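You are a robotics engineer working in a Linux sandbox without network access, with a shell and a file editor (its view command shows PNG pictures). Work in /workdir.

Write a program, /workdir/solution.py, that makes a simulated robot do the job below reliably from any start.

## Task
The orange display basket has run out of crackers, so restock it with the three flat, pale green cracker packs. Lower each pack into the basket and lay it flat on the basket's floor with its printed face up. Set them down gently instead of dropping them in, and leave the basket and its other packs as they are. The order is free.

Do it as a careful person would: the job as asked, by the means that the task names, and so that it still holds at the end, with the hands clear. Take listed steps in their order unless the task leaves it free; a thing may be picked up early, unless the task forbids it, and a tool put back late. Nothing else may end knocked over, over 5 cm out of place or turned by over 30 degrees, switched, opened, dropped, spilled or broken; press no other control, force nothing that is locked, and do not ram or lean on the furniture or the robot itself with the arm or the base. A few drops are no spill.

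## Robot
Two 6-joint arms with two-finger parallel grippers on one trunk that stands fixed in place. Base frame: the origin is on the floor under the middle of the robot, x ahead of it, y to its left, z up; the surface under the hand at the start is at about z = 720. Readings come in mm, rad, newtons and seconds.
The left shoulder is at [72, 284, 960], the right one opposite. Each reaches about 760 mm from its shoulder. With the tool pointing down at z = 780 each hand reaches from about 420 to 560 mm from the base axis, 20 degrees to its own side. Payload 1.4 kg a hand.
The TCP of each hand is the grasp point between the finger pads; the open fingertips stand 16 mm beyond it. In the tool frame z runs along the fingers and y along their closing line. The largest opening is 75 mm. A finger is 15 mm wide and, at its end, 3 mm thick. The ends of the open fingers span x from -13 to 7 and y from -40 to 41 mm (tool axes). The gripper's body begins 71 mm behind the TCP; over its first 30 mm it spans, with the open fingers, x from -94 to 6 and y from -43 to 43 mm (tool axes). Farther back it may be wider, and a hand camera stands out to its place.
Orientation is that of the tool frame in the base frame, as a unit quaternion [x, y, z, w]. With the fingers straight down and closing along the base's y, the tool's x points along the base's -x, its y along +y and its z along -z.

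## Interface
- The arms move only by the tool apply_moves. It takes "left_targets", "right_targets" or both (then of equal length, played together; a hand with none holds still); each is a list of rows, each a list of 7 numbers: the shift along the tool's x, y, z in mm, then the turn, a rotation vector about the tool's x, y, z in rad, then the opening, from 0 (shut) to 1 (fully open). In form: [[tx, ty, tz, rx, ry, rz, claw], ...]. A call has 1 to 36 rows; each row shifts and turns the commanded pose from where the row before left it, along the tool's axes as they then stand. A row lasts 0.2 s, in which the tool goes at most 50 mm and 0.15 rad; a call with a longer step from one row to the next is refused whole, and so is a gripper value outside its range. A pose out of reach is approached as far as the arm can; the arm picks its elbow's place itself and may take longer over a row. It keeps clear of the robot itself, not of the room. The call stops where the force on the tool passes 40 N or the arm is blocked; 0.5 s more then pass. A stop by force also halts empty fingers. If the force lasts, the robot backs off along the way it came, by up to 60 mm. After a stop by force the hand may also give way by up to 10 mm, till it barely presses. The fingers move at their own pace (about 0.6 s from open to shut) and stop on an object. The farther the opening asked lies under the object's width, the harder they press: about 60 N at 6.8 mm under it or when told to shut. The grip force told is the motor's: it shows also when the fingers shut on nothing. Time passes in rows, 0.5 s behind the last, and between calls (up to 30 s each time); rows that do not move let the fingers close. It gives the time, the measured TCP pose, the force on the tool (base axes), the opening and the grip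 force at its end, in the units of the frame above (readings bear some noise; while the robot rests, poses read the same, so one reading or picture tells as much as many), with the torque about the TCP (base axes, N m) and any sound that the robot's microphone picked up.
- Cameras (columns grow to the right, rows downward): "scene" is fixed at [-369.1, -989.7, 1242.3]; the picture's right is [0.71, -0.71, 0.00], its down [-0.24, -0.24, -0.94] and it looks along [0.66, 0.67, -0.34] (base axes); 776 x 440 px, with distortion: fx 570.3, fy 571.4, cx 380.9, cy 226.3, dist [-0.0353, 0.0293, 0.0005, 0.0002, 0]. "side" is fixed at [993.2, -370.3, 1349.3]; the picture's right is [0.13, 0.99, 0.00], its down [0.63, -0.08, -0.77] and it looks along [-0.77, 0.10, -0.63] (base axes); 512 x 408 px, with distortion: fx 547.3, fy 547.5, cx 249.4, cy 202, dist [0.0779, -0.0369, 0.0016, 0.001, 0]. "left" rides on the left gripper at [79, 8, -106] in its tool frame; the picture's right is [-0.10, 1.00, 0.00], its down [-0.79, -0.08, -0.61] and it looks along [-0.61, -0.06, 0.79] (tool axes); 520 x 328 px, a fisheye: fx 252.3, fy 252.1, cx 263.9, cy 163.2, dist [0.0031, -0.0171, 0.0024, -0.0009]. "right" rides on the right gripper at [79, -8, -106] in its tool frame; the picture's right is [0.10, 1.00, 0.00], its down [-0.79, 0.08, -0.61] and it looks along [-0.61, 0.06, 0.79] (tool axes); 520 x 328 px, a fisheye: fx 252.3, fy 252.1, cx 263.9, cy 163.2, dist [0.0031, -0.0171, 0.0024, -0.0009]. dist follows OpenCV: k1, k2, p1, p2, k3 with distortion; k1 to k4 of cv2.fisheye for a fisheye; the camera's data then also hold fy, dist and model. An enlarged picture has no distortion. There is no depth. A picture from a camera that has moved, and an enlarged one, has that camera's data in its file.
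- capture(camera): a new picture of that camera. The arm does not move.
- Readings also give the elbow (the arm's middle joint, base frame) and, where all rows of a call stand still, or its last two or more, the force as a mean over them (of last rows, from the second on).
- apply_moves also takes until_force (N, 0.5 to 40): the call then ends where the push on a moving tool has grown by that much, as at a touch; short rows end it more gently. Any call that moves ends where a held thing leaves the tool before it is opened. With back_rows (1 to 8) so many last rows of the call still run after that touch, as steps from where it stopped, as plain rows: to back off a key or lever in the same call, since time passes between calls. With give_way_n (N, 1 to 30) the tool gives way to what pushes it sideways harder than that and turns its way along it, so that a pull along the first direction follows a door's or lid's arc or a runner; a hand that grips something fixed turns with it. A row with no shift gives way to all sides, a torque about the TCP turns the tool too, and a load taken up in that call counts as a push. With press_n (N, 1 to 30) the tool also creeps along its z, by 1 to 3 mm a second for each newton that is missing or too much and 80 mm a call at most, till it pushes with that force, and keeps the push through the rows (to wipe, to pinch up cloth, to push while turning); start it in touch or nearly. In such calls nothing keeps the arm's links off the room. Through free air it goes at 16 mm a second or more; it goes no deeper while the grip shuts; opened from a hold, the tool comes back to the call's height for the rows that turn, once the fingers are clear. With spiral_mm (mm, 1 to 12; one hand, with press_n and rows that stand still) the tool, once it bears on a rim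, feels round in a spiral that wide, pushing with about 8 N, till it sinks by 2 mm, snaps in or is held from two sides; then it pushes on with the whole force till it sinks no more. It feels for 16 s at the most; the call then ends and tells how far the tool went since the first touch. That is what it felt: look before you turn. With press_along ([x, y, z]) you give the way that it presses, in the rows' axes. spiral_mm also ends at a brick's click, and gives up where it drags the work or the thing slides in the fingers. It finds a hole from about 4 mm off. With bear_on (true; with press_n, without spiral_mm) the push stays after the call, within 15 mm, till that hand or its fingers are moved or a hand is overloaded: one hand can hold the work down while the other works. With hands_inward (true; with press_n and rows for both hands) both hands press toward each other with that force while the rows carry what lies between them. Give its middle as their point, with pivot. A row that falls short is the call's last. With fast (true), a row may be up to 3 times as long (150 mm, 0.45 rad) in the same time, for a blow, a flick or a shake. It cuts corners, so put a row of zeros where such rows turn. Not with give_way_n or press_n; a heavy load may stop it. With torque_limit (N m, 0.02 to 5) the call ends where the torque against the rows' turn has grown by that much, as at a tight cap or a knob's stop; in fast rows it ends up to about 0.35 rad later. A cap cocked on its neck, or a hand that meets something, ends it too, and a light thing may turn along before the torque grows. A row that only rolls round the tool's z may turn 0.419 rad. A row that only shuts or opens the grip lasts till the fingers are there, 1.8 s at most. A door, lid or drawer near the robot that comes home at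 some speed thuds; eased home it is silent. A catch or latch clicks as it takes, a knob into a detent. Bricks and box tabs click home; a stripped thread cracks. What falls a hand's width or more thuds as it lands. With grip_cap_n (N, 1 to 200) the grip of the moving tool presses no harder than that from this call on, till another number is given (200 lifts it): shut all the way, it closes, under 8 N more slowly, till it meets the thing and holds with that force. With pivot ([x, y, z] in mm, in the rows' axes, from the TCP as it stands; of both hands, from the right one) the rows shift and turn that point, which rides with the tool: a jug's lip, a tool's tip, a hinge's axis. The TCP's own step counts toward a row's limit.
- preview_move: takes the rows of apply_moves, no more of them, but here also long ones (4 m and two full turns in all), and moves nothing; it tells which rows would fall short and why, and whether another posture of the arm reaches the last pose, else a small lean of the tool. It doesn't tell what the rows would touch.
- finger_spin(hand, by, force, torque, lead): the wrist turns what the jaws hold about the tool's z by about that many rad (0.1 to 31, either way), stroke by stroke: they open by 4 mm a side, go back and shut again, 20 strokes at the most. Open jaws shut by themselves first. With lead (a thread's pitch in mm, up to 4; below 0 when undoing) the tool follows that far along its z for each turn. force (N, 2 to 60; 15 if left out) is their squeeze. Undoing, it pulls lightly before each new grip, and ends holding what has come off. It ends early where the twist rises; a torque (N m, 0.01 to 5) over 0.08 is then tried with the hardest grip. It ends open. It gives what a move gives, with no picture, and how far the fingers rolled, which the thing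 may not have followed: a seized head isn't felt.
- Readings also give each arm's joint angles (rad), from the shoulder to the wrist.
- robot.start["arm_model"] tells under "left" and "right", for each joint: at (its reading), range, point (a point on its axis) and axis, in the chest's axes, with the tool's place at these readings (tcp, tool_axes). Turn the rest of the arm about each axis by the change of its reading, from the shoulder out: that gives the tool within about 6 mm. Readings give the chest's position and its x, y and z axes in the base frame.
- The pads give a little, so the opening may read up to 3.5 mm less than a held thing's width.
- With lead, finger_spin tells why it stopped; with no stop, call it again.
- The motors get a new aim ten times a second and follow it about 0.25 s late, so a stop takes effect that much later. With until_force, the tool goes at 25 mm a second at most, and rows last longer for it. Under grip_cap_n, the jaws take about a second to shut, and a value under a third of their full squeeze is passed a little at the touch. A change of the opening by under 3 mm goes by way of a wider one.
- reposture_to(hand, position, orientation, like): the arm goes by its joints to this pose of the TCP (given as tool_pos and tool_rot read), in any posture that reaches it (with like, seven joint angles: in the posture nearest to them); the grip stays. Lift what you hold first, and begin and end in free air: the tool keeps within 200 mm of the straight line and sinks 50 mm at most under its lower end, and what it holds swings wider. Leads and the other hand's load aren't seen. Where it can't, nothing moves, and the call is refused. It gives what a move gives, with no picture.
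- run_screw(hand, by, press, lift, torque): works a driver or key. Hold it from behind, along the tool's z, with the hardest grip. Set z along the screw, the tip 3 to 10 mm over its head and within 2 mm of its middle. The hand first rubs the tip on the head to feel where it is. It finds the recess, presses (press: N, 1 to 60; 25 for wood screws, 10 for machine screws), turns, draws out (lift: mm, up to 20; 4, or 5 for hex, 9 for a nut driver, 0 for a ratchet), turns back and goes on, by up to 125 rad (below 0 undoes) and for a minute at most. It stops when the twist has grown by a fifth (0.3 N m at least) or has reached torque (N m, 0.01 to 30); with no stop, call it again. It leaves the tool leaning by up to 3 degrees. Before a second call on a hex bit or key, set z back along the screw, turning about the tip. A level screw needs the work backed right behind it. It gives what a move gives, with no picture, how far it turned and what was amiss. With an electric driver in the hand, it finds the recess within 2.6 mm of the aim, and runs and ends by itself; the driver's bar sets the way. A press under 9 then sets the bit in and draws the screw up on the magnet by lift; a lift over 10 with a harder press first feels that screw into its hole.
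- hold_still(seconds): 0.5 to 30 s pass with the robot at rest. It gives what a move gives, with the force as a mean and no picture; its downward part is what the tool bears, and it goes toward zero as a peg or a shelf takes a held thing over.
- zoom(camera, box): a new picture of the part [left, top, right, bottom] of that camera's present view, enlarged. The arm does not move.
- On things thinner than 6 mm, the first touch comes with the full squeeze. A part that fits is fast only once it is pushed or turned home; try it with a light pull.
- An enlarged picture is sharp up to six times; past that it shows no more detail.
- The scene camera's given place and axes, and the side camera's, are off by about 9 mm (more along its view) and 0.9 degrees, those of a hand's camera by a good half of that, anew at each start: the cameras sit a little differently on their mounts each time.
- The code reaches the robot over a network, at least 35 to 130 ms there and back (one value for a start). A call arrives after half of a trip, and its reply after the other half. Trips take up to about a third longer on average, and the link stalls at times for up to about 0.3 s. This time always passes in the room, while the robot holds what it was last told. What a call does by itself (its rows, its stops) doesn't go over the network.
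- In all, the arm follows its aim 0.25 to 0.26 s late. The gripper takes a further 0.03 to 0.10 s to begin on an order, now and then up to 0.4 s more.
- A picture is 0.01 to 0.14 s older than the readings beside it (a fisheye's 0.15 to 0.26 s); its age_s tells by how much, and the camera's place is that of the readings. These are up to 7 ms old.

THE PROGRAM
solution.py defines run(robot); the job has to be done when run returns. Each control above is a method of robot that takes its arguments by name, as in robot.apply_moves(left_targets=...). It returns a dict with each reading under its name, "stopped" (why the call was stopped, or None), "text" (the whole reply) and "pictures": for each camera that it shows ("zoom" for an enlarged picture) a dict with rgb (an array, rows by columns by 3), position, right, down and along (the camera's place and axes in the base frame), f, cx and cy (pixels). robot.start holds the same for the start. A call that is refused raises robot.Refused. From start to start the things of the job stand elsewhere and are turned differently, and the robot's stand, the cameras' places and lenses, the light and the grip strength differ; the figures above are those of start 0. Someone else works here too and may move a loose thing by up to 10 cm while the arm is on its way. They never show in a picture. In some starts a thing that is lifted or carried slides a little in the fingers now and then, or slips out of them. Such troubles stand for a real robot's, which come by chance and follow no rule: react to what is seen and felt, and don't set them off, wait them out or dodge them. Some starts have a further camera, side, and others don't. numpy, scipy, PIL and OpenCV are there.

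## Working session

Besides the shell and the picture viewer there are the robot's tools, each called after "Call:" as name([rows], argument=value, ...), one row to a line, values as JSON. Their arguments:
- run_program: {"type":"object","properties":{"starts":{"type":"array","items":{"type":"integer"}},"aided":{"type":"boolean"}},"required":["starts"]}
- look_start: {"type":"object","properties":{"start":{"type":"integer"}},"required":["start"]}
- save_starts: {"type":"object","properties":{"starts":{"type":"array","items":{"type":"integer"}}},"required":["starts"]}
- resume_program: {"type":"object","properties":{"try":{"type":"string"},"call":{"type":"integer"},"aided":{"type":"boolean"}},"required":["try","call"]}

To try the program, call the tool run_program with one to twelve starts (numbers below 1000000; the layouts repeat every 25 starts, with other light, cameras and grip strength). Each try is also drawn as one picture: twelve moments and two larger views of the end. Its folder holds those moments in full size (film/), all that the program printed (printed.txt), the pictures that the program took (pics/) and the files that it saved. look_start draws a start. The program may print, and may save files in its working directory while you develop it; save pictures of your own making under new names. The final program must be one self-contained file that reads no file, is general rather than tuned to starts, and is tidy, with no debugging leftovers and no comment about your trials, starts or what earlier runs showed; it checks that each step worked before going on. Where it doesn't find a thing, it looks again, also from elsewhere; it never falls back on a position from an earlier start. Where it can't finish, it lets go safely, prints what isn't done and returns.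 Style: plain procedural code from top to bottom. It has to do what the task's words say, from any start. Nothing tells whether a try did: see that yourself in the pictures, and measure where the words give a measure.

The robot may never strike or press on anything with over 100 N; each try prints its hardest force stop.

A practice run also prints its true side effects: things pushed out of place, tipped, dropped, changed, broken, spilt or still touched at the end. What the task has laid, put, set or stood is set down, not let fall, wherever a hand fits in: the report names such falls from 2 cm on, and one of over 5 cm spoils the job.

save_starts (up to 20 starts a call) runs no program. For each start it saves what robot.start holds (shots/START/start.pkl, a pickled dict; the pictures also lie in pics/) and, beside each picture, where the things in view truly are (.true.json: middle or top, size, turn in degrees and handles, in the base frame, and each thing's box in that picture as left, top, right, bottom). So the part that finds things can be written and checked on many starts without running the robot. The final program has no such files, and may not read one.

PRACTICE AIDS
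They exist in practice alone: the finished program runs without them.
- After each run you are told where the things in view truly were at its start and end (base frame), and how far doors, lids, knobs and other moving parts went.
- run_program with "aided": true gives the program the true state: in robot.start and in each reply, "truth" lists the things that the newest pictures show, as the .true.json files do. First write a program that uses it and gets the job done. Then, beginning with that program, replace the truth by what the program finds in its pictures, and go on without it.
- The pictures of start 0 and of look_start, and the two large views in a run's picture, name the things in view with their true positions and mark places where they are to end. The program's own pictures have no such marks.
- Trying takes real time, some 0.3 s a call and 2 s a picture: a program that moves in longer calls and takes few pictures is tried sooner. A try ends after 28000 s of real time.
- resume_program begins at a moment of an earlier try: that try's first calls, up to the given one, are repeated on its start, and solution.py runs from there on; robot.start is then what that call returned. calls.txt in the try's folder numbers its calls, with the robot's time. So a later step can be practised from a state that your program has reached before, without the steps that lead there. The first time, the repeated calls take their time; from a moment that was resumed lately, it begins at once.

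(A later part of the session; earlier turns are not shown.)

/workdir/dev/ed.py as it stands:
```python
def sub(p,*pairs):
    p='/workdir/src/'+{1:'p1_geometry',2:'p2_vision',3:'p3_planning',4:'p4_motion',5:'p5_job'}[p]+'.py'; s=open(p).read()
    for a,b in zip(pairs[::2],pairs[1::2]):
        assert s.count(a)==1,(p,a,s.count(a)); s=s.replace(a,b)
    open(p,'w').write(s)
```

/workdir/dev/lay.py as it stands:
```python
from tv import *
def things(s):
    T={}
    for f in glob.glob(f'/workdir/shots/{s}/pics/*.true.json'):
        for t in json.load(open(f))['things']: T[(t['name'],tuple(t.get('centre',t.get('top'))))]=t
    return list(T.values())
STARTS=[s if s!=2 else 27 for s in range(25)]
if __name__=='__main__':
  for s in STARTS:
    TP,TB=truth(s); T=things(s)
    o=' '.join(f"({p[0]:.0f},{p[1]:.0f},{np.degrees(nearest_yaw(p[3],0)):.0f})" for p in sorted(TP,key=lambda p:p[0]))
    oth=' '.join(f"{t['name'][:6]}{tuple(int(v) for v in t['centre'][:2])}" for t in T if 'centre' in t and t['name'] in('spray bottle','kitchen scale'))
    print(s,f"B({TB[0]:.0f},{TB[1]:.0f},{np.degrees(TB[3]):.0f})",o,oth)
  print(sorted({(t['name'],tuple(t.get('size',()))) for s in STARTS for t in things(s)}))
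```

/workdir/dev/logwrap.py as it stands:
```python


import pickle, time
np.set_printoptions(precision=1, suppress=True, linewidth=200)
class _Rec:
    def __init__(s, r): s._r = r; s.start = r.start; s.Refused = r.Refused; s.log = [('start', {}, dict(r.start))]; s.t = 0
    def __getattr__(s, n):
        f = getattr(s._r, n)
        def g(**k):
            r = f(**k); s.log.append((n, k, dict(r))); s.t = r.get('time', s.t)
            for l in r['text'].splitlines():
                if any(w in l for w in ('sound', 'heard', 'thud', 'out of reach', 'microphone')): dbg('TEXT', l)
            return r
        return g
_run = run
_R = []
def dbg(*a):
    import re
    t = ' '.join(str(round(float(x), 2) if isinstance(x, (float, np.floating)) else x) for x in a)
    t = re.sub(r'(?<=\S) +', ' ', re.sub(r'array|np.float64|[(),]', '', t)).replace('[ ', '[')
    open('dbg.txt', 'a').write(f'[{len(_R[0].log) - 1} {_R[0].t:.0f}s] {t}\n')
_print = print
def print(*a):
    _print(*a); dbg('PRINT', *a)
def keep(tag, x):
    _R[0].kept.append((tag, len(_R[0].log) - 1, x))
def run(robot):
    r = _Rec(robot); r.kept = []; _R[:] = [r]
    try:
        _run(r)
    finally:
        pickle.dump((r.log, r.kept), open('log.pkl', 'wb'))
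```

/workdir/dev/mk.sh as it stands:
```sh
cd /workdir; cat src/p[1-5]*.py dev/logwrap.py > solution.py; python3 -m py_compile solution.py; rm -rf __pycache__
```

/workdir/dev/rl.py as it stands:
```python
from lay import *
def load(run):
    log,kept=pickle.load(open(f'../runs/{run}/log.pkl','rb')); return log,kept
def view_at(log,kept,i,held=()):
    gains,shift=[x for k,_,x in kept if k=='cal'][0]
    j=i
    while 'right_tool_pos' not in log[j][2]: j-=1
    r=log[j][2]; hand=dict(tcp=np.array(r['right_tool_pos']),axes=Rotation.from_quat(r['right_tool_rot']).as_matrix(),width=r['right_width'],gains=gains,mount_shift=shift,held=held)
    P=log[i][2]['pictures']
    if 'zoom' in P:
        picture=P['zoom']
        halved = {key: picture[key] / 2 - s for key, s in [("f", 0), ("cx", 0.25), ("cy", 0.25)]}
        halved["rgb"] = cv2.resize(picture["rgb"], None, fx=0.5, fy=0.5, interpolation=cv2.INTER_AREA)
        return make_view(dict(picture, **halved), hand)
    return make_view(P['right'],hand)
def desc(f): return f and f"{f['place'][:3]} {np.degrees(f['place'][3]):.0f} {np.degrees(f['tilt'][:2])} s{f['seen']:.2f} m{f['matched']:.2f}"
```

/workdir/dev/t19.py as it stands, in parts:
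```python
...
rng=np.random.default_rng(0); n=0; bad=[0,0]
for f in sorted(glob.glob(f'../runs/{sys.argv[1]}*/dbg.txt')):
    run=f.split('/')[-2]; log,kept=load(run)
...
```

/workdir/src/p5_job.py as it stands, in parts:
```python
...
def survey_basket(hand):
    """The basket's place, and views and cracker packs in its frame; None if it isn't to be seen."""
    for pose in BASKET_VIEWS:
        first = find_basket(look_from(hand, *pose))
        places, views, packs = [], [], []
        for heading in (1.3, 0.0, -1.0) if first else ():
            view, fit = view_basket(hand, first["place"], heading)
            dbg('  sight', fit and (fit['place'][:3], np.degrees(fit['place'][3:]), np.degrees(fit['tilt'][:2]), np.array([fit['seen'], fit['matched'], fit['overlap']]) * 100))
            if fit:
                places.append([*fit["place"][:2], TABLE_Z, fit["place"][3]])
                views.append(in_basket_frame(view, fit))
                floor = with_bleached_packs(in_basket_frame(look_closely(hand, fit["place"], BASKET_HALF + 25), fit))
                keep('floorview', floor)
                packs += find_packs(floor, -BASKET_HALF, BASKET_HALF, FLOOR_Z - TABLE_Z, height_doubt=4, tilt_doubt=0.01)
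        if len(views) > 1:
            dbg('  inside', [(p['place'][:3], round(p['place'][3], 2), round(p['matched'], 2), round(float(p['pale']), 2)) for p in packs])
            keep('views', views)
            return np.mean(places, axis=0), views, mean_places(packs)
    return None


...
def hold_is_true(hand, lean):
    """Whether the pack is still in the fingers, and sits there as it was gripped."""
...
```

Call:
run_program(starts=[180,191,192,193,194,195,196,197,198,199])

```text
start 180: the program ran to its end; ended at 307 s after 272 calls; force stops 0; side effects: none; picture: runs/028_start180/film.png
truly, at the start (base frame, mm): cracker pack middle [362.0, -484.0, 725.0], turned -3.0 degrees; orange display basket top [449.0, -70.0, 726.0], turned -90.0 degrees; cracker pack middle [476.0, -375.0, 725.0], turned -91.0 degrees; cracker pack middle [606.0, -375.0, 725.0], turned -96.0 degrees; tea biscuit pack middle [338.0, -22.0, 759.0], turned -90.0 degrees; tea biscuit pack middle [313.0, 74.0, 759.0], turned -90.0 degrees; tea biscuit pack middle [325.0, 74.0, 759.0], turned -90.0 degrees; tea biscuit pack middle [337.0, 74.0, 759.0], turned -90.0 degrees; sandwich biscuit pack middle [353.0, 33.0, 753.0], turned -92.0 degrees; sandwich biscuit pack middle [369.0, 28.0, 753.0], turned -91.0 degrees; sandwich biscuit pack middle [384.0, 42.0, 753.0], turned -92.0 degrees; sandwich biscuit pack middle [400.0, 40.0, 753.0], turned -91.0 degrees; sandwich biscuit pack middle [415.0, 42.0, 753.0], turned -91.0 degrees; sandwich biscuit pack middle [431.0, 38.0, 753.0], turned -91.0 degrees; sandwich biscuit pack middle [447.0, 38.0, 753.0], turned -91.0 degrees; sandwich biscuit pack middle [462.0, 42.0, 753.0], turned -91.0 degrees
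truly, at the end (base frame, mm): cracker pack middle [407.0, -107.0, 731.0], turned 0.0 degrees; orange display basket top [449.0, -70.0, 726.0], turned -90.0 degrees; cracker pack middle [521.0, -105.0, 731.0], turned -179.0 degrees; cracker pack middle [517.0, -188.0, 731.0], turned -179.0 degrees; crisp bag middle [367.0, 358.0, 741.0], turned 3.0 degrees; crisp bag middle [405.0, 209.0, 741.0], turned -89.0 degrees; tea biscuit pack middle [313.0, 74.0, 759.0], turned -90.0 degrees; tea biscuit pack middle [325.0, 74.0, 759.0], turned -90.0 degrees; tea biscuit pack middle [337.0, 74.0, 759.0], turned -90.0 degrees; sandwich biscuit pack middle [384.0, 42.0, 753.0], turned -92.0 degrees; sandwich biscuit pack middle [353.0, 33.0, 753.0], turned -92.0 degrees; sandwich biscuit pack middle [400.0, 40.0, 753.0], turned -91.0 degrees; sandwich biscuit pack middle [369.0, 28.0, 753.0], turned -91.0 degrees; sandwich biscuit pack middle [415.0, 42.0, 753.0], turned -91.0 degrees; sandwich biscuit pack middle [431.0, 38.0, 753.0], turned -91.0 degrees; sandwich biscuit pack middle [447.0, 38.0, 753.0], turned -91.0 degrees
truly, parts that move: spray bottle trigger turns from 0 (shut) to 20 (open) degrees: -0 at the start, -0 to -0 on the way, -0 at the end; kitchen scale tare button slides from 0 (shut) to 2 (open) mm: -0 at the start, -0 to -0 on the way, -0 at the end
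All three cracker packs lie on the basket's floor.

start 191: the program ran to its end; ended at 408 s after 386 calls; force stops 0; side effects: none; picture: runs/028_start191/film.png
truly, at the start (base frame, mm): cracker pack middle [406.0, -477.0, 725.0], turned 1.0 degrees; orange display basket top [489.0, -109.0, 726.0], turned 1.0 degrees; cracker pack middle [483.0, -361.0, 725.0], turned -154.0 degrees; cracker pack middle [634.0, -397.0, 725.0], turned 9.0 degrees; sandwich biscuit pack middle [378.0, -5.0, 753.0], turned 0.0 degrees; sandwich biscuit pack middle [381.0, -21.0, 753.0], turned 0.0 degrees; sandwich biscuit pack middle [379.0, -36.0, 753.0], turned 0.0 degrees; sandwich biscuit pack middle [378.0, -52.0, 753.0], turned 0.0 degrees; sandwich biscuit pack middle [379.0, -68.0, 753.0], turned 0.0 degrees; sandwich biscuit pack middle [376.0, -83.0, 753.0], turned 0.0 degrees; sandwich biscuit pack middle [377.0, -99.0, 753.0], turned 0.0 degrees; sandwich biscuit pack middle [381.0, -114.0, 753.0], turned 0.0 degrees; sandwich biscuit pack middle [381.0, -130.0, 753.0], turned 0.0 degrees; sandwich biscuit pack middle [378.0, -146.0, 753.0], turned 0.0 degrees; sandwich biscuit pack middle [381.0, -161.0, 753.0], turned 0.0 degrees; sandwich biscuit pack middle [379.0, -177.0, 753.0], turned 0.0 degrees
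truly, at the end (base frame, mm): cracker pack middle [613.0, -57.0, 731.0], turned 1.0 degrees; orange display basket top [489.0, -108.0, 726.0], turned 2.0 degrees; cracker pack middle [555.0, -158.0, 731.0], turned -178.0 degrees; cracker pack middle [525.0, -47.0, 731.0], turned 91.0 degrees; crisp bag middle [417.0, 358.0, 741.0], turned 3.0 degrees; crisp bag middle [455.0, 209.0, 741.0], turned -89.0 degrees; tea biscuit pack middle [349.0, -248.0, 759.0], turned 2.0 degrees; tea biscuit pack middle [348.0, -236.0, 759.0], turned 2.0 degrees; tea biscuit pack middle [348.0, -225.0, 759.0], turned 2.0 degrees; sandwich biscuit pack middle [389.0, -208.0, 753.0], turned 0.0 degrees; tea biscuit pack middle [444.0, -221.0, 759.0], turned 2.0 degrees; sandwich biscuit pack middle [393.0, -192.0, 753.0], turned 0.0 degrees; sandwich biscuit pack middle [379.0, -177.0, 753.0], turned 0.0 degrees; sandwich biscuit pack middle [381.0, -161.0, 753.0], turned 0.0 degrees; sandwich biscuit pack middle [378.0, -146.0, 753.0], turned 0.0 degrees; sandwich biscuit pack middle [378.0, -5.0, 753.0], turned 0.0 degrees
truly, parts that move: basket lid turns from 0 (shut) to 180 (open) degrees: 180 at the start, 180 to 180 on the way, 180 at the end; spray bottle trigger turns from 0 (shut) to 20 (open) degrees: -0 at the start, -0 to -0 on the way, -0 at the end; kitchen scale tare button slides from 0 (shut) to 2 (open) mm: -0 at the start, -0 to -0 on the way, -0 at the end
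The arm didn't get to its aim: stopped in row 3 (right hand): the held thing left the tool; the commanded pose is now the measured one
All three cracker packs lie on the basket's floor.

start 192: the program ran to its end; ended at 297 s after 277 calls; force stops 0; side effects: none; picture: runs/028_start192/film.png
truly, at the start (base frame, mm): cracker pack middle [349.0, -437.0, 725.0], turned -174.0 degrees; orange display basket top [449.0, -70.0, 726.0], turned -90.0 degrees; cracker pack middle [469.0, -366.0, 725.0], turned 75.0 degrees; cracker pack middle [523.0, -508.0, 725.0], turned -47.0 degrees; tea biscuit pack middle [338.0, -22.0, 759.0], turned -90.0 degrees; tea biscuit pack middle [313.0, 74.0, 759.0], turned -90.0 degrees; tea biscuit pack middle [325.0, 74.0, 759.0], turned -90.0 degrees; sandwich biscuit pack middle [353.0, 33.0, 753.0], turned -92.0 degrees; tea biscuit pack middle [337.0, 74.0, 759.0], turned -90.0 degrees; sandwich biscuit pack middle [369.0, 28.0, 753.0], turned -91.0 degrees; sandwich biscuit pack middle [384.0, 42.0, 753.0], turned -92.0 degrees; sandwich biscuit pack middle [400.0, 40.0, 753.0], turned -91.0 degrees; sandwich biscuit pack middle [415.0, 42.0, 753.0], turned -91.0 degrees; sandwich biscuit pack middle [431.0, 38.0, 753.0], turned -91.0 degrees; sandwich biscuit pack middle [447.0, 38.0, 753.0], turned -91.0 degrees; display basket middle [455.0, -70.0, 802.0], turned -90.0 degrees
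truly, at the end (base frame, mm): cracker pack middle [503.0, -180.0, 731.0], turned -180.0 degrees; orange display basket top [449.0, -70.0, 726.0], turned -90.0 degrees; cracker pack middle [397.0, -150.0, 731.0], turned -90.0 degrees; cracker pack middle [501.0, -89.0, 731.0], turned 0.0 degrees; crisp bag middle [367.0, 358.0, 741.0], turned 3.0 degrees; crisp bag middle [405.0, 209.0, 741.0], turned -89.0 degrees; tea biscuit pack middle [313.0, 74.0, 759.0], turned -90.0 degrees; tea biscuit pack middle [325.0, 74.0, 759.0], turned -90.0 degrees; tea biscuit pack middle [337.0, 74.0, 759.0], turned -90.0 degrees; sandwich biscuit pack middle [384.0, 42.0, 753.0], turned -92.0 degrees; sandwich biscuit pack middle [353.0, 33.0, 753.0], turned -92.0 degrees; sandwich biscuit pack middle [400.0, 40.0, 753.0], turned -92.0 degrees; sandwich biscuit pack middle [369.0, 28.0, 753.0], turned -91.0 degrees; sandwich biscuit pack middle [415.0, 42.0, 753.0], turned -91.0 degrees; sandwich biscuit pack middle [431.0, 38.0, 753.0], turned -91.0 degrees; sandwich biscuit pack middle [447.0, 38.0, 753.0], turned -91.0 degrees
truly, parts that move: spray bottle trigger turns from 0 (shut) to 20 (open) degrees: -0 at the start, -0 to -0 on the way, -0 at the end; kitchen scale tare button slides from 0 (shut) to 2 (open) mm: -0 at the start, -0 to -0 on the way, -0 at the end
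All three cracker packs lie on the basket's floor.

start 193: the program ran to its end; ended at 374 s after 340 calls; force stops 0; side effects: none; picture: runs/028_start193/film.png
truly, at the start (base frame, mm): cracker pack middle [356.0, -446.0, 725.0], turned 13.0 degrees; orange display basket top [449.0, -70.0, 726.0], turned -90.0 degrees; cracker pack middle [492.0, -396.0, 725.0], turned -79.0 degrees; cracker pack middle [654.0, -375.0, 725.0], turned -120.0 degrees; tea biscuit pack middle [338.0, -21.0, 759.0], turned -90.0 degrees; sandwich biscuit pack middle [353.0, 33.0, 753.0], turned -92.0 degrees; tea biscuit pack middle [313.0, 74.0, 759.0], turned -90.0 degrees; tea biscuit pack middle [325.0, 74.0, 759.0], turned -90.0 degrees; sandwich biscuit pack middle [369.0, 28.0, 753.0], turned -91.0 degrees; tea biscuit pack middle [337.0, 74.0, 759.0], turned -90.0 degrees; sandwich biscuit pack middle [384.0, 42.0, 753.0], turned -92.0 degrees; sandwich biscuit pack middle [400.0, 40.0, 753.0], turned -91.0 degrees; sandwich biscuit pack middle [415.0, 42.0, 753.0], turned -91.0 degrees; display basket middle [455.0, -70.0, 802.0], turned -90.0 degrees; sandwich biscuit pack middle [431.0, 38.0, 753.0], turned -91.0 degrees; sandwich biscuit pack middle [447.0, 38.0, 753.0], turned -91.0 degrees
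truly, at the end (base frame, mm): cracker pack middle [519.0, -96.0, 731.0], turned 0.0 degrees; orange display basket top [450.0, -70.0, 726.0], turned -90.0 degrees; cracker pack middle [526.0, -175.0, 731.0], turned 1.0 degrees; cracker pack middle [417.0, -137.0, 731.0], turned 91.0 degrees; crisp bag middle [367.0, 358.0, 741.0], turned 3.0 degrees; crisp bag middle [405.0, 209.0, 741.0], turned -89.0 degrees; tea biscuit pack middle [313.0, 74.0, 759.0], turned -90.0 degrees; tea biscuit pack middle [325.0, 74.0, 759.0], turned -90.0 degrees; tea biscuit pack middle [337.0, 74.0, 759.0], turned -90.0 degrees; sandwich biscuit pack middle [384.0, 42.0, 753.0], turned -91.0 degrees; sandwich biscuit pack middle [353.0, 33.0, 753.0], turned -92.0 degrees; sandwich biscuit pack middle [400.0, 40.0, 753.0], turned -91.0 degrees; sandwich biscuit pack middle [369.0, 28.0, 753.0], turned -91.0 degrees; sandwich biscuit pack middle [415.0, 42.0, 753.0], turned -91.0 degrees; sandwich biscuit pack middle [431.0, 38.0, 753.0], turned -91.0 degrees; sandwich biscuit pack middle [447.0, 38.0, 753.0], turned -91.0 degrees
truly, parts that move: spray bottle trigger turns from 0 (shut) to 20 (open) degrees: -0 at the start, -0 to -0 on the way, -0 at the end; kitchen scale tare button slides from 0 (shut) to 2 (open) mm: -0 at the start, -0 to -0 on the way, -0 at the end
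All three cracker packs lie on the basket's floor.

start 194: the program ran to its end; ended at 270 s after 257 calls; force stops 0; side effects: none; picture: runs/028_start194/film.png
truly, at the start (base frame, mm): cracker pack middle [358.0, -519.0, 725.0], turned 102.0 degrees; orange display basket top [494.0, -100.0, 726.0], turned 1.0 degrees; cracker pack middle [453.0, -375.0, 725.0], turned -148.0 degrees; cracker pack middle [496.0, -495.0, 725.0], turned 97.0 degrees; sandwich biscuit pack middle [383.0, -41.0, 753.0], turned -1.0 degrees; tea biscuit pack middle [351.0, -237.0, 759.0], turned 1.0 degrees; sandwich biscuit pack middle [384.0, -57.0, 753.0], turned -1.0 degrees; sandwich biscuit pack middle [385.0, -26.0, 753.0], turned -1.0 degrees; sandwich biscuit pack middle [381.0, -72.0, 753.0], turned -1.0 degrees; sandwich biscuit pack middle [387.0, -10.0, 753.0], turned -1.0 degrees; sandwich biscuit pack middle [384.0, 6.0, 753.0], turned -1.0 degrees; sandwich biscuit pack middle [382.0, -88.0, 753.0], turned -1.0 degrees; tea biscuit pack middle [351.0, -225.0, 759.0], turned 1.0 degrees; sandwich biscuit pack middle [386.0, -104.0, 753.0], turned -1.0 degrees; tea biscuit pack middle [351.0, -213.0, 759.0], turned 1.0 degrees; sandwich biscuit pack middle [386.0, -119.0, 753.0], turned -1.0 degrees
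truly, at the end (base frame, mm): cracker pack middle [523.0, -141.0, 731.0], turned -90.0 degrees; orange display basket top [494.0, -100.0, 726.0], turned 1.0 degrees; cracker pack middle [620.0, -171.0, 731.0], turned -179.0 degrees; cracker pack middle [526.0, -37.0, 731.0], turned -179.0 degrees; crisp bag middle [367.0, 358.0, 741.0], turned 3.0 degrees; crisp bag middle [405.0, 209.0, 741.0], turned -89.0 degrees; tea biscuit pack middle [351.0, -237.0, 759.0], turned 1.0 degrees; tea biscuit pack middle [351.0, -225.0, 759.0], turned 1.0 degrees; tea biscuit pack middle [351.0, -213.0, 759.0], turned 1.0 degrees; sandwich biscuit pack middle [392.0, -197.0, 753.0], turned -1.0 degrees; tea biscuit pack middle [447.0, -212.0, 759.0], turned 1.0 degrees; sandwich biscuit pack middle [397.0, -181.0, 753.0], turned -1.0 degrees; sandwich biscuit pack middle [383.0, -166.0, 753.0], turned -1.0 degrees; sandwich biscuit pack middle [385.0, -150.0, 753.0], turned -1.0 degrees; sandwich biscuit pack middle [384.0, 6.0, 753.0], turned -1.0 degrees; sandwich biscuit pack middle [383.0, -135.0, 753.0], turned -1.0 degrees
truly, parts that move: spray bottle trigger turns from 0 (shut) to 20 (open) degrees: -0 at the start, -0 to -0 on the way, -0 at the end
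All three cracker packs lie on the basket's floor.

start 195: the program ran to its end; ended at 341 s after 333 calls; force stops 0; side effects: none; picture: runs/028_start195/film.png
truly, at the start (base frame, mm): cracker pack middle [400.0, -439.0, 725.0], turned 9.0 degrees; orange display basket top [472.0, -78.0, 726.0], turned -4.0 degrees; cracker pack middle [558.0, -508.0, 725.0], turned 169.0 degrees; cracker pack middle [603.0, -367.0, 725.0], turned -106.0 degrees; sandwich biscuit pack middle [361.0, -58.0, 753.0], turned -5.0 degrees; sandwich biscuit pack middle [364.0, -73.0, 753.0], turned -5.0 degrees; sandwich biscuit pack middle [361.0, -42.0, 753.0], turned -5.0 degrees; sandwich biscuit pack middle [358.0, -104.0, 753.0], turned -5.0 degrees; sandwich biscuit pack middle [362.0, -89.0, 753.0], turned -5.0 degrees; sandwich biscuit pack middle [359.0, -120.0, 753.0], turned -5.0 degrees; sandwich biscuit pack middle [365.0, -27.0, 753.0], turned -5.0 degrees; sandwich biscuit pack middle [356.0, -135.0, 753.0], turned -5.0 degrees; tea biscuit pack middle [321.0, -180.0, 759.0], turned -4.0 degrees; sandwich biscuit pack middle [366.0, -11.0, 753.0], turned -5.0 degrees; tea biscuit pack middle [319.0, -192.0, 759.0], turned -4.0 degrees; sandwich biscuit pack middle [369.0, 4.0, 753.0], turned -5.0 degrees
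truly, at the end (base frame, mm): cracker pack middle [598.0, -49.0, 731.0], turned -3.0 degrees; orange display basket top [472.0, -78.0, 726.0], turned -4.0 degrees; cracker pack middle [510.0, -34.0, 731.0], turned -94.0 degrees; cracker pack middle [543.0, -143.0, 731.0], turned 176.0 degrees; crisp bag middle [417.0, 358.0, 741.0], turned 3.0 degrees; crisp bag middle [455.0, 209.0, 741.0], turned -89.0 degrees; tea biscuit pack middle [319.0, -204.0, 759.0], turned -4.0 degrees; tea biscuit pack middle [319.0, -192.0, 759.0], turned -4.0 degrees; tea biscuit pack middle [321.0, -180.0, 759.0], turned -4.0 degrees; sandwich biscuit pack middle [370.0, 36.0, 753.0], turned -5.0 degrees; tea biscuit pack middle [416.0, -186.0, 759.0], turned -4.0 degrees; sandwich biscuit pack middle [362.0, -167.0, 753.0], turned -5.0 degrees; sandwich biscuit pack middle [372.0, 20.0, 753.0], turned -6.0 degrees; sandwich biscuit pack middle [369.0, 5.0, 753.0], turned -5.0 degrees; sandwich biscuit pack middle [368.0, -152.0, 753.0], turned -5.0 degrees; sandwich biscuit pack middle [356.0, -135.0, 753.0], turned -5.0 degrees
truly, parts that move: spray bottle trigger turns from 0 (shut) to 20 (open) degrees: -0 at the start, -0 to -0 on the way, -0 at the end; kitchen scale tare button slides from 0 (shut) to 2 (open) mm: -0 at the start, -0 to -0 on the way, -0 at the end
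The arm didn't get to its aim: stopped in row 1 (right hand): the held thing left the tool; the commanded pose is now the measured one
All three cracker packs lie on the basket's floor.

start 196: the program ran to its end; ended at 315 s after 303 calls; force stops 0; side effects: none; picture: runs/028_start196/film.png
truly, at the start (base frame, mm): cracker pack middle [453.0, -512.0, 725.0], turned 101.0 degrees; orange display basket top [529.0, -111.0, 726.0], turned 6.0 degrees; cracker pack middle [602.0, -383.0, 725.0], turned -144.0 degrees; cracker pack middle [622.0, -496.0, 725.0], turned -170.0 degrees; sandwich biscuit pack middle [409.0, -17.0, 753.0], turned 5.0 degrees; sandwich biscuit pack middle [413.0, -32.0, 753.0], turned 5.0 degrees; sandwich biscuit pack middle [413.0, -48.0, 753.0], turned 5.0 degrees; sandwich biscuit pack middle [413.0, -64.0, 753.0], turned 5.0 degrees; sandwich biscuit pack middle [415.0, -79.0, 753.0], turned 5.0 degrees; sandwich biscuit pack middle [414.0, -95.0, 753.0], turned 5.0 degrees; sandwich biscuit pack middle [416.0, -110.0, 753.0], turned 5.0 degrees; sandwich biscuit pack middle [422.0, -125.0, 753.0], turned 5.0 degrees; sandwich biscuit pack middle [423.0, -141.0, 753.0], turned 5.0 degrees; sandwich biscuit pack middle [421.0, -157.0, 753.0], turned 5.0 degrees; sandwich biscuit pack middle [425.0, -172.0, 753.0], turned 5.0 degrees; sandwich biscuit pack middle [425.0, -188.0, 753.0], turned 5.0 degrees
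truly, at the end (base frame, mm): cracker pack middle [609.0, -192.0, 731.0], turned -174.0 degrees; orange display basket top [529.0, -110.0, 726.0], turned 6.0 degrees; cracker pack middle [541.0, -26.0, 731.0], turned -174.0 degrees; cracker pack middle [553.0, -111.0, 731.0], turned -174.0 degrees; crisp bag middle [467.0, 358.0, 741.0], turned 3.0 degrees; tea biscuit pack middle [401.0, -262.0, 759.0], turned 6.0 degrees; tea biscuit pack middle [399.0, -250.0, 759.0], turned 6.0 degrees; tea biscuit pack middle [398.0, -238.0, 759.0], turned 6.0 degrees; crisp bag middle [505.0, 209.0, 741.0], turned -89.0 degrees; sandwich biscuit pack middle [437.0, -218.0, 753.0], turned 5.0 degrees; sandwich biscuit pack middle [440.0, -202.0, 753.0], turned 5.0 degrees; tea biscuit pack middle [493.0, -227.0, 759.0], turned 6.0 degrees; sandwich biscuit pack middle [425.0, -188.0, 753.0], turned 5.0 degrees; sandwich biscuit pack middle [425.0, -172.0, 753.0], turned 5.0 degrees; sandwich biscuit pack middle [421.0, -157.0, 753.0], turned 5.0 degrees; sandwich biscuit pack middle [423.0, -141.0, 753.0], turned 5.0 degrees
truly, parts that move: basket lid turns from 0 (shut) to 180 (open) degrees: 180 at the start, 180 to 180 on the way, 180 at the end; spray bottle trigger turns from 0 (shut) to 20 (open) degrees: -0 at the start, -0 to -0 on the way, -0 at the end; kitchen scale tare button slides from 0 (shut) to 2 (open) mm: -0 at the start, -0 to -0 on the way, -0 at the end
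All three cracker packs lie on the basket's floor.

start 197: the program ran to its end; ended at 329 s after 307 calls; force stops 0; side effects: none; picture: runs/028_start197/film.png
truly, at the start (base frame, mm): cracker pack middle [360.0, -390.0, 725.0], turned -90.0 degrees; orange display basket top [449.0, -70.0, 726.0], turned -90.0 degrees; cracker pack middle [465.0, -405.0, 725.0], turned 144.0 degrees; cracker pack middle [587.0, -376.0, 725.0], turned 84.0 degrees; tea biscuit pack middle [338.0, -21.0, 759.0], turned -90.0 degrees; sandwich biscuit pack middle [353.0, 33.0, 753.0], turned -92.0 degrees; tea biscuit pack middle [313.0, 74.0, 759.0], turned -90.0 degrees; sandwich biscuit pack middle [369.0, 28.0, 753.0], turned -91.0 degrees; tea biscuit pack middle [325.0, 74.0, 759.0], turned -90.0 degrees; tea biscuit pack middle [337.0, 74.0, 759.0], turned -90.0 degrees; sandwich biscuit pack middle [384.0, 42.0, 753.0], turned -92.0 degrees; sandwich biscuit pack middle [400.0, 40.0, 753.0], turned -91.0 degrees; sandwich biscuit pack middle [415.0, 42.0, 753.0], turned -91.0 degrees; display basket middle [455.0, -70.0, 802.0], turned -90.0 degrees; sandwich biscuit pack middle [431.0, 38.0, 753.0], turned -91.0 degrees; sandwich biscuit pack middle [447.0, 38.0, 753.0], turned -91.0 degrees
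truly, at the end (base frame, mm): cracker pack middle [473.0, -189.0, 731.0], turned 0.0 degrees; orange display basket top [449.0, -70.0, 726.0], turned -90.0 degrees; cracker pack middle [377.0, -149.0, 731.0], turned 90.0 degrees; cracker pack middle [502.0, -106.0, 731.0], turned 0.0 degrees; crisp bag middle [367.0, 358.0, 741.0], turned 3.0 degrees; crisp bag middle [405.0, 209.0, 741.0], turned -89.0 degrees; tea biscuit pack middle [313.0, 74.0, 759.0], turned -90.0 degrees; tea biscuit pack middle [325.0, 74.0, 759.0], turned -90.0 degrees; tea biscuit pack middle [337.0, 74.0, 759.0], turned -90.0 degrees; sandwich biscuit pack middle [384.0, 42.0, 753.0], turned -91.0 degrees; sandwich biscuit pack middle [353.0, 33.0, 753.0], turned -92.0 degrees; sandwich biscuit pack middle [400.0, 40.0, 753.0], turned -91.0 degrees; sandwich biscuit pack middle [369.0, 28.0, 753.0], turned -91.0 degrees; sandwich biscuit pack middle [415.0, 42.0, 753.0], turned -91.0 degrees; sandwich biscuit pack middle [431.0, 38.0, 753.0], turned -91.0 degrees; sandwich biscuit pack middle [447.0, 38.0, 753.0], turned -91.0 degrees
truly, parts that move: spray bottle trigger turns from 0 (shut) to 20 (open) degrees: -0 at the start, -0 to -0 on the way, -0 at the end; kitchen scale tare button slides from 0 (shut) to 2 (open) mm: -0 at the start, -0 to -0 on the way, -0 at the end
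All three cracker packs lie on the basket's floor.

start 198: the program ran to its end; ended at 288 s after 276 calls; force stops 0; side effects: none; picture: runs/028_start198/film.png
truly, at the start (base frame, mm): cracker pack middle [407.0, -477.0, 725.0], turned -112.0 degrees; orange display basket top [474.0, -111.0, 726.0], turned 2.0 degrees; cracker pack middle [516.0, -487.0, 725.0], turned 70.0 degrees; cracker pack middle [707.0, -399.0, 725.0], turned 93.0 degrees; sandwich biscuit pack middle [362.0, -8.0, 753.0], turned 0.0 degrees; sandwich biscuit pack middle [365.0, -24.0, 753.0], turned 0.0 degrees; sandwich biscuit pack middle [364.0, -39.0, 753.0], turned 0.0 degrees; sandwich biscuit pack middle [362.0, -55.0, 753.0], turned 0.0 degrees; sandwich biscuit pack middle [363.0, -70.0, 753.0], turned 0.0 degrees; sandwich biscuit pack middle [361.0, -86.0, 753.0], turned 1.0 degrees; sandwich biscuit pack middle [362.0, -102.0, 753.0], turned 1.0 degrees; sandwich biscuit pack middle [366.0, -117.0, 753.0], turned 1.0 degrees; sandwich biscuit pack middle [367.0, -133.0, 753.0], turned 1.0 degrees; sandwich biscuit pack middle [364.0, -149.0, 753.0], turned 1.0 degrees; sandwich biscuit pack middle [366.0, -164.0, 753.0], turned 1.0 degrees; sandwich biscuit pack middle [365.0, -180.0, 753.0], turned 0.0 degrees
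truly, at the end (base frame, mm): cracker pack middle [598.0, -39.0, 731.0], turned -178.0 degrees; orange display basket top [474.0, -111.0, 726.0], turned 2.0 degrees; cracker pack middle [570.0, -161.0, 731.0], turned 2.0 degrees; cracker pack middle [503.0, -62.0, 731.0], turned 92.0 degrees; crisp bag middle [417.0, 358.0, 741.0], turned 3.0 degrees; tea biscuit pack middle [335.0, -251.0, 759.0], turned 2.0 degrees; crisp bag middle [455.0, 209.0, 741.0], turned -89.0 degrees; tea biscuit pack middle [334.0, -240.0, 759.0], turned 2.0 degrees; tea biscuit pack middle [334.0, -228.0, 759.0], turned 2.0 degrees; sandwich biscuit pack middle [375.0, -211.0, 753.0], turned 0.0 degrees; tea biscuit pack middle [430.0, -224.0, 759.0], turned 2.0 degrees; sandwich biscuit pack middle [379.0, -195.0, 753.0], turned 1.0 degrees; sandwich biscuit pack middle [365.0, -180.0, 753.0], turned 0.0 degrees; sandwich biscuit pack middle [366.0, -164.0, 753.0], turned 1.0 degrees; sandwich biscuit pack middle [364.0, -149.0, 753.0], turned 1.0 degrees; sandwich biscuit pack middle [367.0, -133.0, 753.0], turned 1.0 degrees
truly, parts that move: basket lid turns from 0 (shut) to 180 (open) degrees: 180 at the start, 180 to 180 on the way, 180 at the end; spray bottle trigger turns from 0 (shut) to 20 (open) degrees: -0 at the start, -0 to -0 on the way, -0 at the end; kitchen scale tare button slides from 0 (shut) to 2 (open) mm: -0 at the start, -0 to -0 on the way, -0 at the end
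All three cracker packs lie on the basket's floor.

start 199: the program ran to its end; ended at 336 s after 309 calls; force stops 0; side effects: none; picture: runs/028_start199/film.png
truly, at the start (base frame, mm): cracker pack middle [402.0, -483.0, 725.0], turned 180.0 degrees; orange display basket top [519.0, -74.0, 726.0], turned 179.0 degrees; cracker pack middle [514.0, -494.0, 725.0], turned -85.0 degrees; cracker pack middle [680.0, -394.0, 725.0], turned 128.0 degrees; display basket middle [519.0, -79.0, 802.0], turned 179.0 degrees; crisp bag middle [455.0, 209.0, 741.0], turned -89.0 degrees; tea biscuit pack middle [569.0, 37.0, 759.0], turned 179.0 degrees; sandwich biscuit pack middle [618.0, 6.0, 753.0], turned 178.0 degrees; sandwich biscuit pack middle [623.0, 22.0, 753.0], turned 178.0 degrees; sandwich biscuit pack middle [630.0, -25.0, 753.0], turned 178.0 degrees; sandwich biscuit pack middle [627.0, -56.0, 753.0], turned 178.0 degrees; sandwich biscuit pack middle [632.0, -10.0, 753.0], turned 178.0 degrees; sandwich biscuit pack middle [631.0, -41.0, 753.0], turned 178.0 degrees; sandwich biscuit pack middle [627.0, -72.0, 753.0], turned 178.0 degrees; sandwich biscuit pack middle [631.0, -88.0, 753.0], turned 178.0 degrees; sandwich biscuit pack middle [631.0, -103.0, 753.0], turned 178.0 degrees
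truly, at the end (base frame, mm): cracker pack middle [488.0, -51.0, 731.0], turned -91.0 degrees; orange display basket top [519.0, -74.0, 726.0], turned 179.0 degrees; cracker pack middle [410.0, -15.0, 731.0], turned 89.0 degrees; cracker pack middle [476.0, -150.0, 731.0], turned 179.0 degrees; crisp bag middle [417.0, 358.0, 741.0], turned 3.0 degrees; crisp bag middle [455.0, 209.0, 741.0], turned -89.0 degrees; tea biscuit pack middle [569.0, 37.0, 759.0], turned 179.0 degrees
truly, parts that move: spray bottle trigger turns from 0 (shut) to 20 (open) degrees: -0 at the start, -0 to -0 on the way, -0 at the end; kitchen scale tare button slides from 0 (shut) to 2 (open) mm: -0 at the start, -0 to -0 on the way, -0 at the end; basket lid turns from 0 (shut) to 180 (open) degrees: 180 at the start, 180 to 180 on the way, 180 at the end
All three cracker packs lie on the basket's floor.
```

```bash
cd /workdir && python3 dev/sm.py 028 | cut -c1-200 | head -60; for s in 191 195; do echo == $s; grep -n -B14 -A22 'left the tool' runs/028_start$s/dbg.txt | cut -c1-230 | cut -d- -f2- ; done
```

```text
028_start180 307s lag9 low-15 | G0.1/19 f(-0,-0,3) | G0.5/17 f(9,5,12) | S0.45@613 | G0.5/16 f(9,3,11)
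028_start191 408s lag9 low-2 | G0.5/16 | G0.5/16 gone69 | G0.5/16 126:hold 66.0 [1.5 0.1 -2.8] [0.3] [0.2 0.1] 0.43 f(4,2,3) | G0.4/23 f(4,5,3) | S0.45@488 | G0.2/36 306:PRINT The arm didn't get to it
028_start192 297s lag8 low-8 | G0.2/17 64:basket [-0.4 -19.5 -8.2] [-0.2 f(4,1,0) | G0.2/14 f(4,2,2) | S0.7@474 | G0.2/37 f(0,-0,-0)
028_start193 374s lag8 low-2 | G0.2/16 | G0.3/18 f(2,0,0) | S0.55@495 | G0.4/21 201:basket [-1.4 -16.2 -6.3] [0.3] f(3,1,-2) | S0.55@657 | G0.1/41 f(-0,0,-1)
028_start194 270s lag9 low-1 | G0.1/16 f(2,1,4) | G0.4/13 f(7,1,6) | G0.3/26 f(4,3,4)
028_start195 340s lag9 low-15 | G0.5/15 f(5,3,7) | G0.3/24 f(4,2,6) | S0.3@607 | G0.2/32 239:hold 66.3 [-10. 4. 6.1] [-1.2] [-1.4 6. ] 0.57 246:PRINT The arm didn't get to its aim: stopped in row 1 ri
028_start196 315s lag9 low-4 | G0.3/11 f(6,2,0) | S0.45@606 | G0.3/13 f(1,1,0) | S0.55@627 | G0.2/30 f(0,0,1)
028_start197 329s lag7 low-1 | G0.0/19 f(-1,-0,-2) | S0.65@362 | G0.2/18 f(-1,-0,-0) | S0.65@592 | G0.4/23 f(6,2,0)
028_start198 288s lag6 low-1 | G0.5/15 f(7,4,12) | G0.2/15 140:hold 66.3 [2.2 -0. -4.2] [0.7] [0.4 -0.9] 0.45 f(6,2,6) | S0.65@715 | G0.2/20 f(6,4,6)
028_start199 336s lag10 low-1 | G0.3/18 gone41 | G0.3/18 f(0,1,2) | G0.3/24 f(2,5,2) | S0.55@683 | G0.2/19 273:basket [15.6 -1.7 -3.3] [-0.1] f(1,1,-0)
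== 191
[289 304s]     td [2.3 -3. 1.6] [5.6 -4. 6.1]
[290 305s]     td [2.3 -3. 1.5] [5.6 -4. 9.5]
[291 306s]     td [2.3 -3. 1.2] [5.6 -4. 12.7]
[292 306s]   down True [-2.7 2.8 -2.4] [-0.7 0.2 0. ]
[293 307s]   grip 66.7
[294 309s]     up [1. 0. 6.]
[295 309s]     up [-1.6 1.7 6.6]
[296 310s]     up [-0.7 1.7 10.5]
[297 311s]     up [-0.8 1.7 14. ]
[299 313s]   hold 66.8 [-1.9 -0.5 -2.7] [-0.] [0.7 0.5] 0.67
[301 316s]   basket [-2.2 -1.8 1.5] [0.1] [1.5 -0.7] [33.1 22.3 73.1]
[303 318s]   hold 66.7 [-1. 0.7 -2.4] [0.1] [0. 1.1] 0.55
[304 319s]     sink [-12.1 -3.6 133.9] [1.1 -1.6 -1.8]
[305 320s]     sink [-1.9 -0.8 94.6] [-0.8 -2.4 -2.7]
233:[306 322s] PRINT The arm didn't get to its aim: stopped in row 3 right hand: the held thing left the tool; the commanded pose is now the measured one
[306 322s]     BLOCKED [556.5 -157.2 833.5] [0. 0. 0.]
[313 334s]   sight [489.1 -111.8 720.1] [0.7] [0.6 0.4] [65.1 44.9 78.8]
[316 337s]   sight [490.6 -103.4 721.3] [0.6] [-0. 0.6] [52.8 30.1 65.2]
[319 340s]   sight [488. -111.2 719.1] [1.2] [2. -0.4] [67.6 35.1 68.8]
[320 340s]   inside [[67.9 -48.8 5.1] -0.01 0.99 1.0 [41. 63. 3.5] 1.58 0.81 1.0 [138.4 52.6 0.3] -0.0 0.99 1.0 [70.3 -51.5 2.4] -0.01 0.94 1.0 [46.4 63. 1.2] 1.56 0.79 1.0 [46.6 57.7 -0.1] 1.55 0.91 1.0 [138.2 44.4 -0.6] -0.0
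[320 340s] basket [489.2 -108.8 720. 0. ] laid [138.3 48.5 -0.2 -0. 44.7 61.3 1.5 1.6] strays [70.2 -52.4 3.5 -0. ] unseen 0
[320 340s] step {'pack': [560.1 -160.1 723.5 0. ] 'slot': [557.6 -157.4 726. 0. 0.2 35.9]} [67.6 -49.6 6. ]
[322 345s]     sink [-17.3 -4. 59.8] [-0.7 1.9 4.3]
[323 346s]     sink [-6.2 -2.1 30.5] [-1.1 1.3 5.3]
[324 347s]     sink [2.3 -1.1 2.4] [1.2 0.2 7.7]
[325 347s]   home 110.0 [560. -160. 722.7] [1.1] [1.8 -1. ] 0.78 [-2.5 1.3 -113.2]
[325 347s]     gap [32.5 32.7]
[326 349s]     sink [-3.7 0.2 12.6] [-2.5 0.4 -8. ]
[327 350s]     sink [0.9 -0.2 11.5] [-1.7 0.1 3.6]
[328 350s]   home 56.48 [561. -159. 722.9] [1.1] [1.5 -0.9] 0.82 [0.2 1.2 -67.8]
[328 350s]     gap [32.5 31.8]
[329 351s]     sink [3.8 0.1 24.9] [2.1 0.3 9.1]
[330 352s]     sink [0.9 0.5 -1.2] [3.1 0.8 7.9]
[331 352s]   home 29.0 [562.5 -158. 722. ] [1.4] [1.6 -0.6] 0.87 [0.6 0.4 -28.7]
[331 352s]     gap [32.5 30.5]
[332 353s]     td [-1.7 -1.8 21.2] [1.5 -0.9 3.9]
[333 354s]     td [0.7 0.6 19.4] [2.7 0.3 5.6]
== 195
[229 233s]   grip 66.7
[230 235s]     up [1.3 -8.3 8.7]
[231 235s]     up [-0.5 1.4 2.6]
[232 236s]     up [0.3 2.4 9.6]
[233 237s]     up [-0.2 1.3 15.5]
[235 240s]   hold 66.3 [-0.4 -1.4 -5.1] [-0.3] [-0.2 -1.1] 0.62
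[237 243s]   basket [-3.1 -4.7 2.9] [-0.7] [0.5 -2.7] [30.8 24.8 79. ]
[239 244s]   hold 66.3 [-10. 4. 6.1] [-1.2] [-1.4 6. ] 0.57
[240 245s]     sink [-5. -0.6 136.6] [-1.6 2.3 2.4]
[241 246s]     sink [-0.2 -0.1 96. ] [-1.8 2.2 -1.4]
[242 248s]     sink [-1. 0. 62.8] [-2.8 2.2 -5.2]
[243 249s]     sink [1.9 0.7 42.5] [-0.9 3. 4. ]
[244 250s]     sink [1.5 0.2 1.3] [0.7 3.2 5.4]
[245 251s]     td [0.5 0.1 22.7] [0.7 3.2 5.3]
196:[246 252s] PRINT The arm didn't get to its aim: stopped in row 1 right hand: the held thing left the tool; the commanded pose is now the measured one
[246 252s]     td [-1.6 -0.1 16.6] [0. 0. 0.]
[246 252s]   floor False [-1.6 -0.1 16.6]
[247 253s]     up [7.5 2.8 12. ]
[248 254s]     up [-1.7 -0.6 5.8]
[249 255s]     up [-1.8 -0.9 10.8]
[250 256s]     up [0.8 0.1 19.6]
[257 266s]   sight [477.2 -72.8 723.5] [-2.8] [1.1 -0.8] [58.5 41.5 79.4]
[260 270s]   sight [476.2 -72.4 723.8] [-2.6] [1.1 -0.3] [48.4 26.4 65.5]
[263 272s]   sight [466.3 -72. 720. ] [-2.9] [1.6 -1.7] [64.3 34.4 72.1]
[264 272s]   inside [[71.4 -55.2 0.9] 0.01 0.87 1.0 [36.2 48.7 5.3] 1.58 0.74 1.0 [134.1 40.4 2.3] 0.02 1.0 1.0 [71.9 -58.7 4.2] 0.01 1.0 1.0 [49.1 36.2 5.5] 0.03 0.77 1.0 [43.2 44.2 1.7] 1.56 0.88 1.0 [135.7 34.5 1.5] 0.03 0.
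[264 272s] basket [473.3 -72.4 720. -0. ] laid [134.9 37.4 1.9 0. 42.8 43. 4.2 1.6] strays [73. -59.2 3. 0. ] unseen 0
[264 272s] step {'pack': [543.3 -135.1 723. -0. ] 'slot': [543.4 -139.6 726. -0. 0.2 32.1]} [73.3 -63.7 6. ]
[266 277s]     sink [-10.4 -2.9 61.5] [0.3 -0.7 5.9]
[267 278s]     sink [0.3 0.6 32.9] [0.6 -0.1 8.9]
[268 280s]     sink [-2.3 -1.1 -14.7] [-1.7 -1.2 -5.7]
[269 280s]   home 110.0 [544.6 -138.7 724.9] [-2.6] [0.4 -1.2] 0.91 [3.6 -2.3 -93.4]
[269 280s]     gap [33. 30.9]
[270 281s]     sink [-1.5 2.2 18.3] [-3.2 1. -5.9]
[271 282s]     sink [5.3 3.5 12. ] [2. 4.5 6.2]
[272 282s]   home 56.48 [543.2 -139.8 724.2] [-2.8] [0.8 -1.3] 0.96 [-6.4 -5. -69.3]
[272 282s]     gap [33. 31.3]
[273 283s]     sink [-4.4 -3.9 7. ] [-2.4 0.6 -7. ]
```

```bash
cd /workdir/dev && cat > fin.py <<'E'
# last basket-floor view of each run
from rl import *
ims=[]
for d in sorted(glob.glob(f'../runs/{sys.argv[1]}*')):
    log,kept=load(d.split('/')[-1]); V=[x for k,i,x in kept if k=='floorview']
    ims.append(cv2.putText(cv2.resize(V[-3]['rgb'][:,:,::-1],(340,340)),d.split('start')[-1],(5,330),0,.8,(0,255,255),2))
for a in sys.argv[2:]:
    run,i=a.split(':'); log,kept=load(run); ims.append(cv2.putText(cv2.resize(view_at(log,kept,int(i))['rgb'][:,:,::-1],(340,340)),a[9:],(5,330),0,.8,(0,255,255),2))
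ims+=[ims[0]*0]*(-len(ims)%4)
cv2.imwrite('a.png',np.vstack([np.hstack(ims[i:i+4]) for i in range(0,len(ims),4)]))
E
python3 fin.py 028 028_start195:239 028_start191:303
```

```text
(no output)
```

View /workdir/dev/a.png

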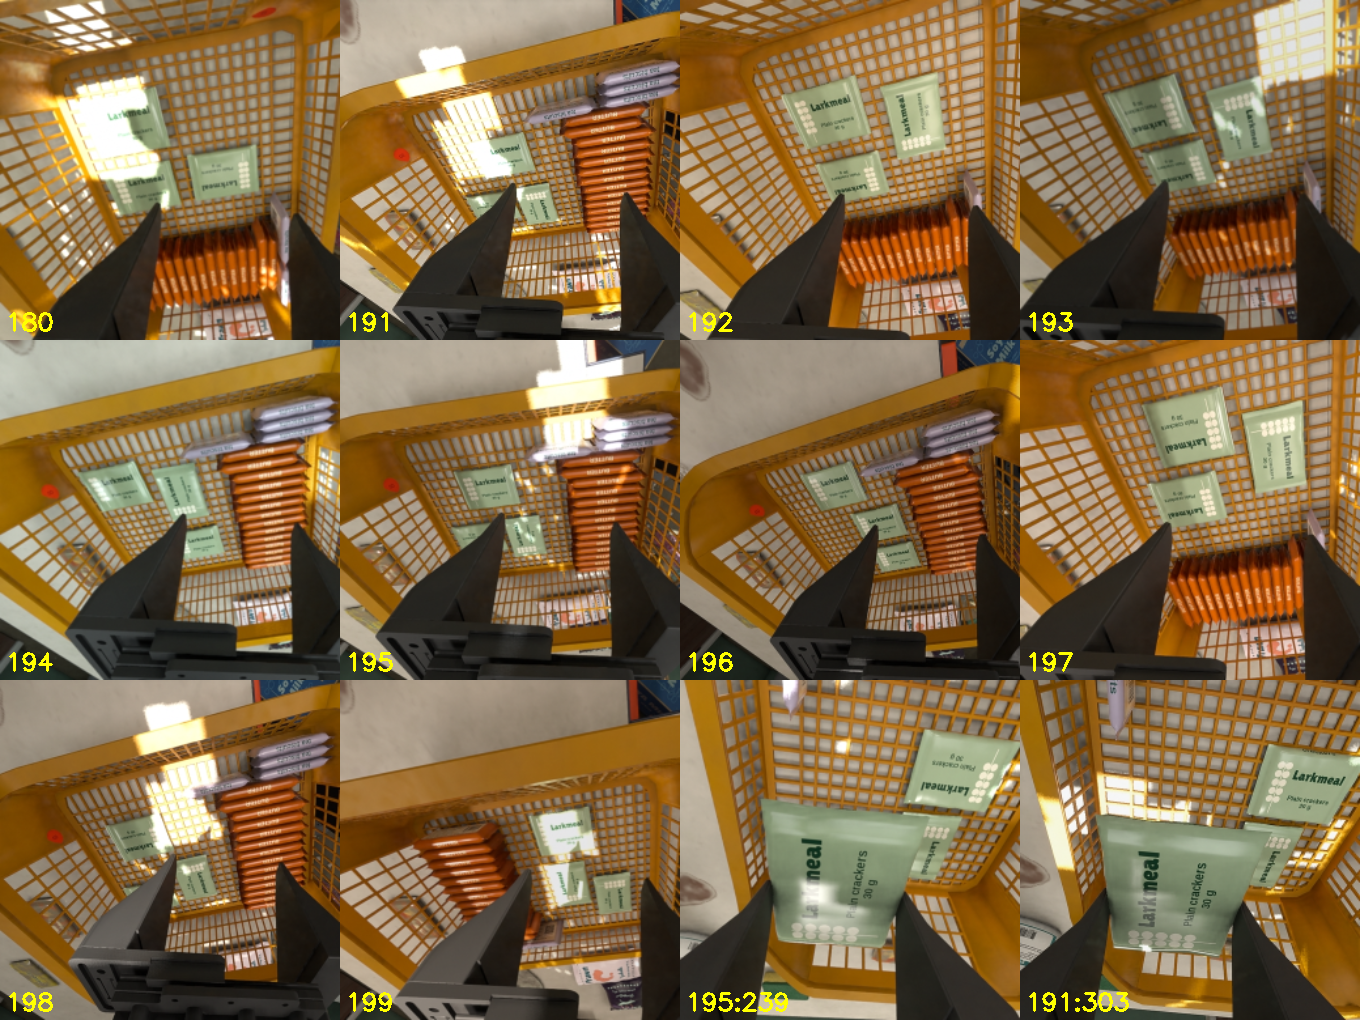

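```bash
cd /workdir/dev && cat > e1.py <<'E'
from ed import sub
sub(5,'def hold_is_true(hand, lean):','def hold_is_true(hand, lean, slack=1.0):',
'np.all(np.abs(fit["place"]) < [16, 9, 12, 0.15])','np.all(np.abs(fit["place"]) / slack < [12, 5, 7, 0.15])',
'and hold_is_true(hand, lean) and set_down','and hold_is_true(hand, lean, slack=1.6) and set_down')
E
python3 e1.py && sh mk.sh; df -h /workdir | tail -1
```

```text
/dev/vda        252G   14G   68G  17% /
```

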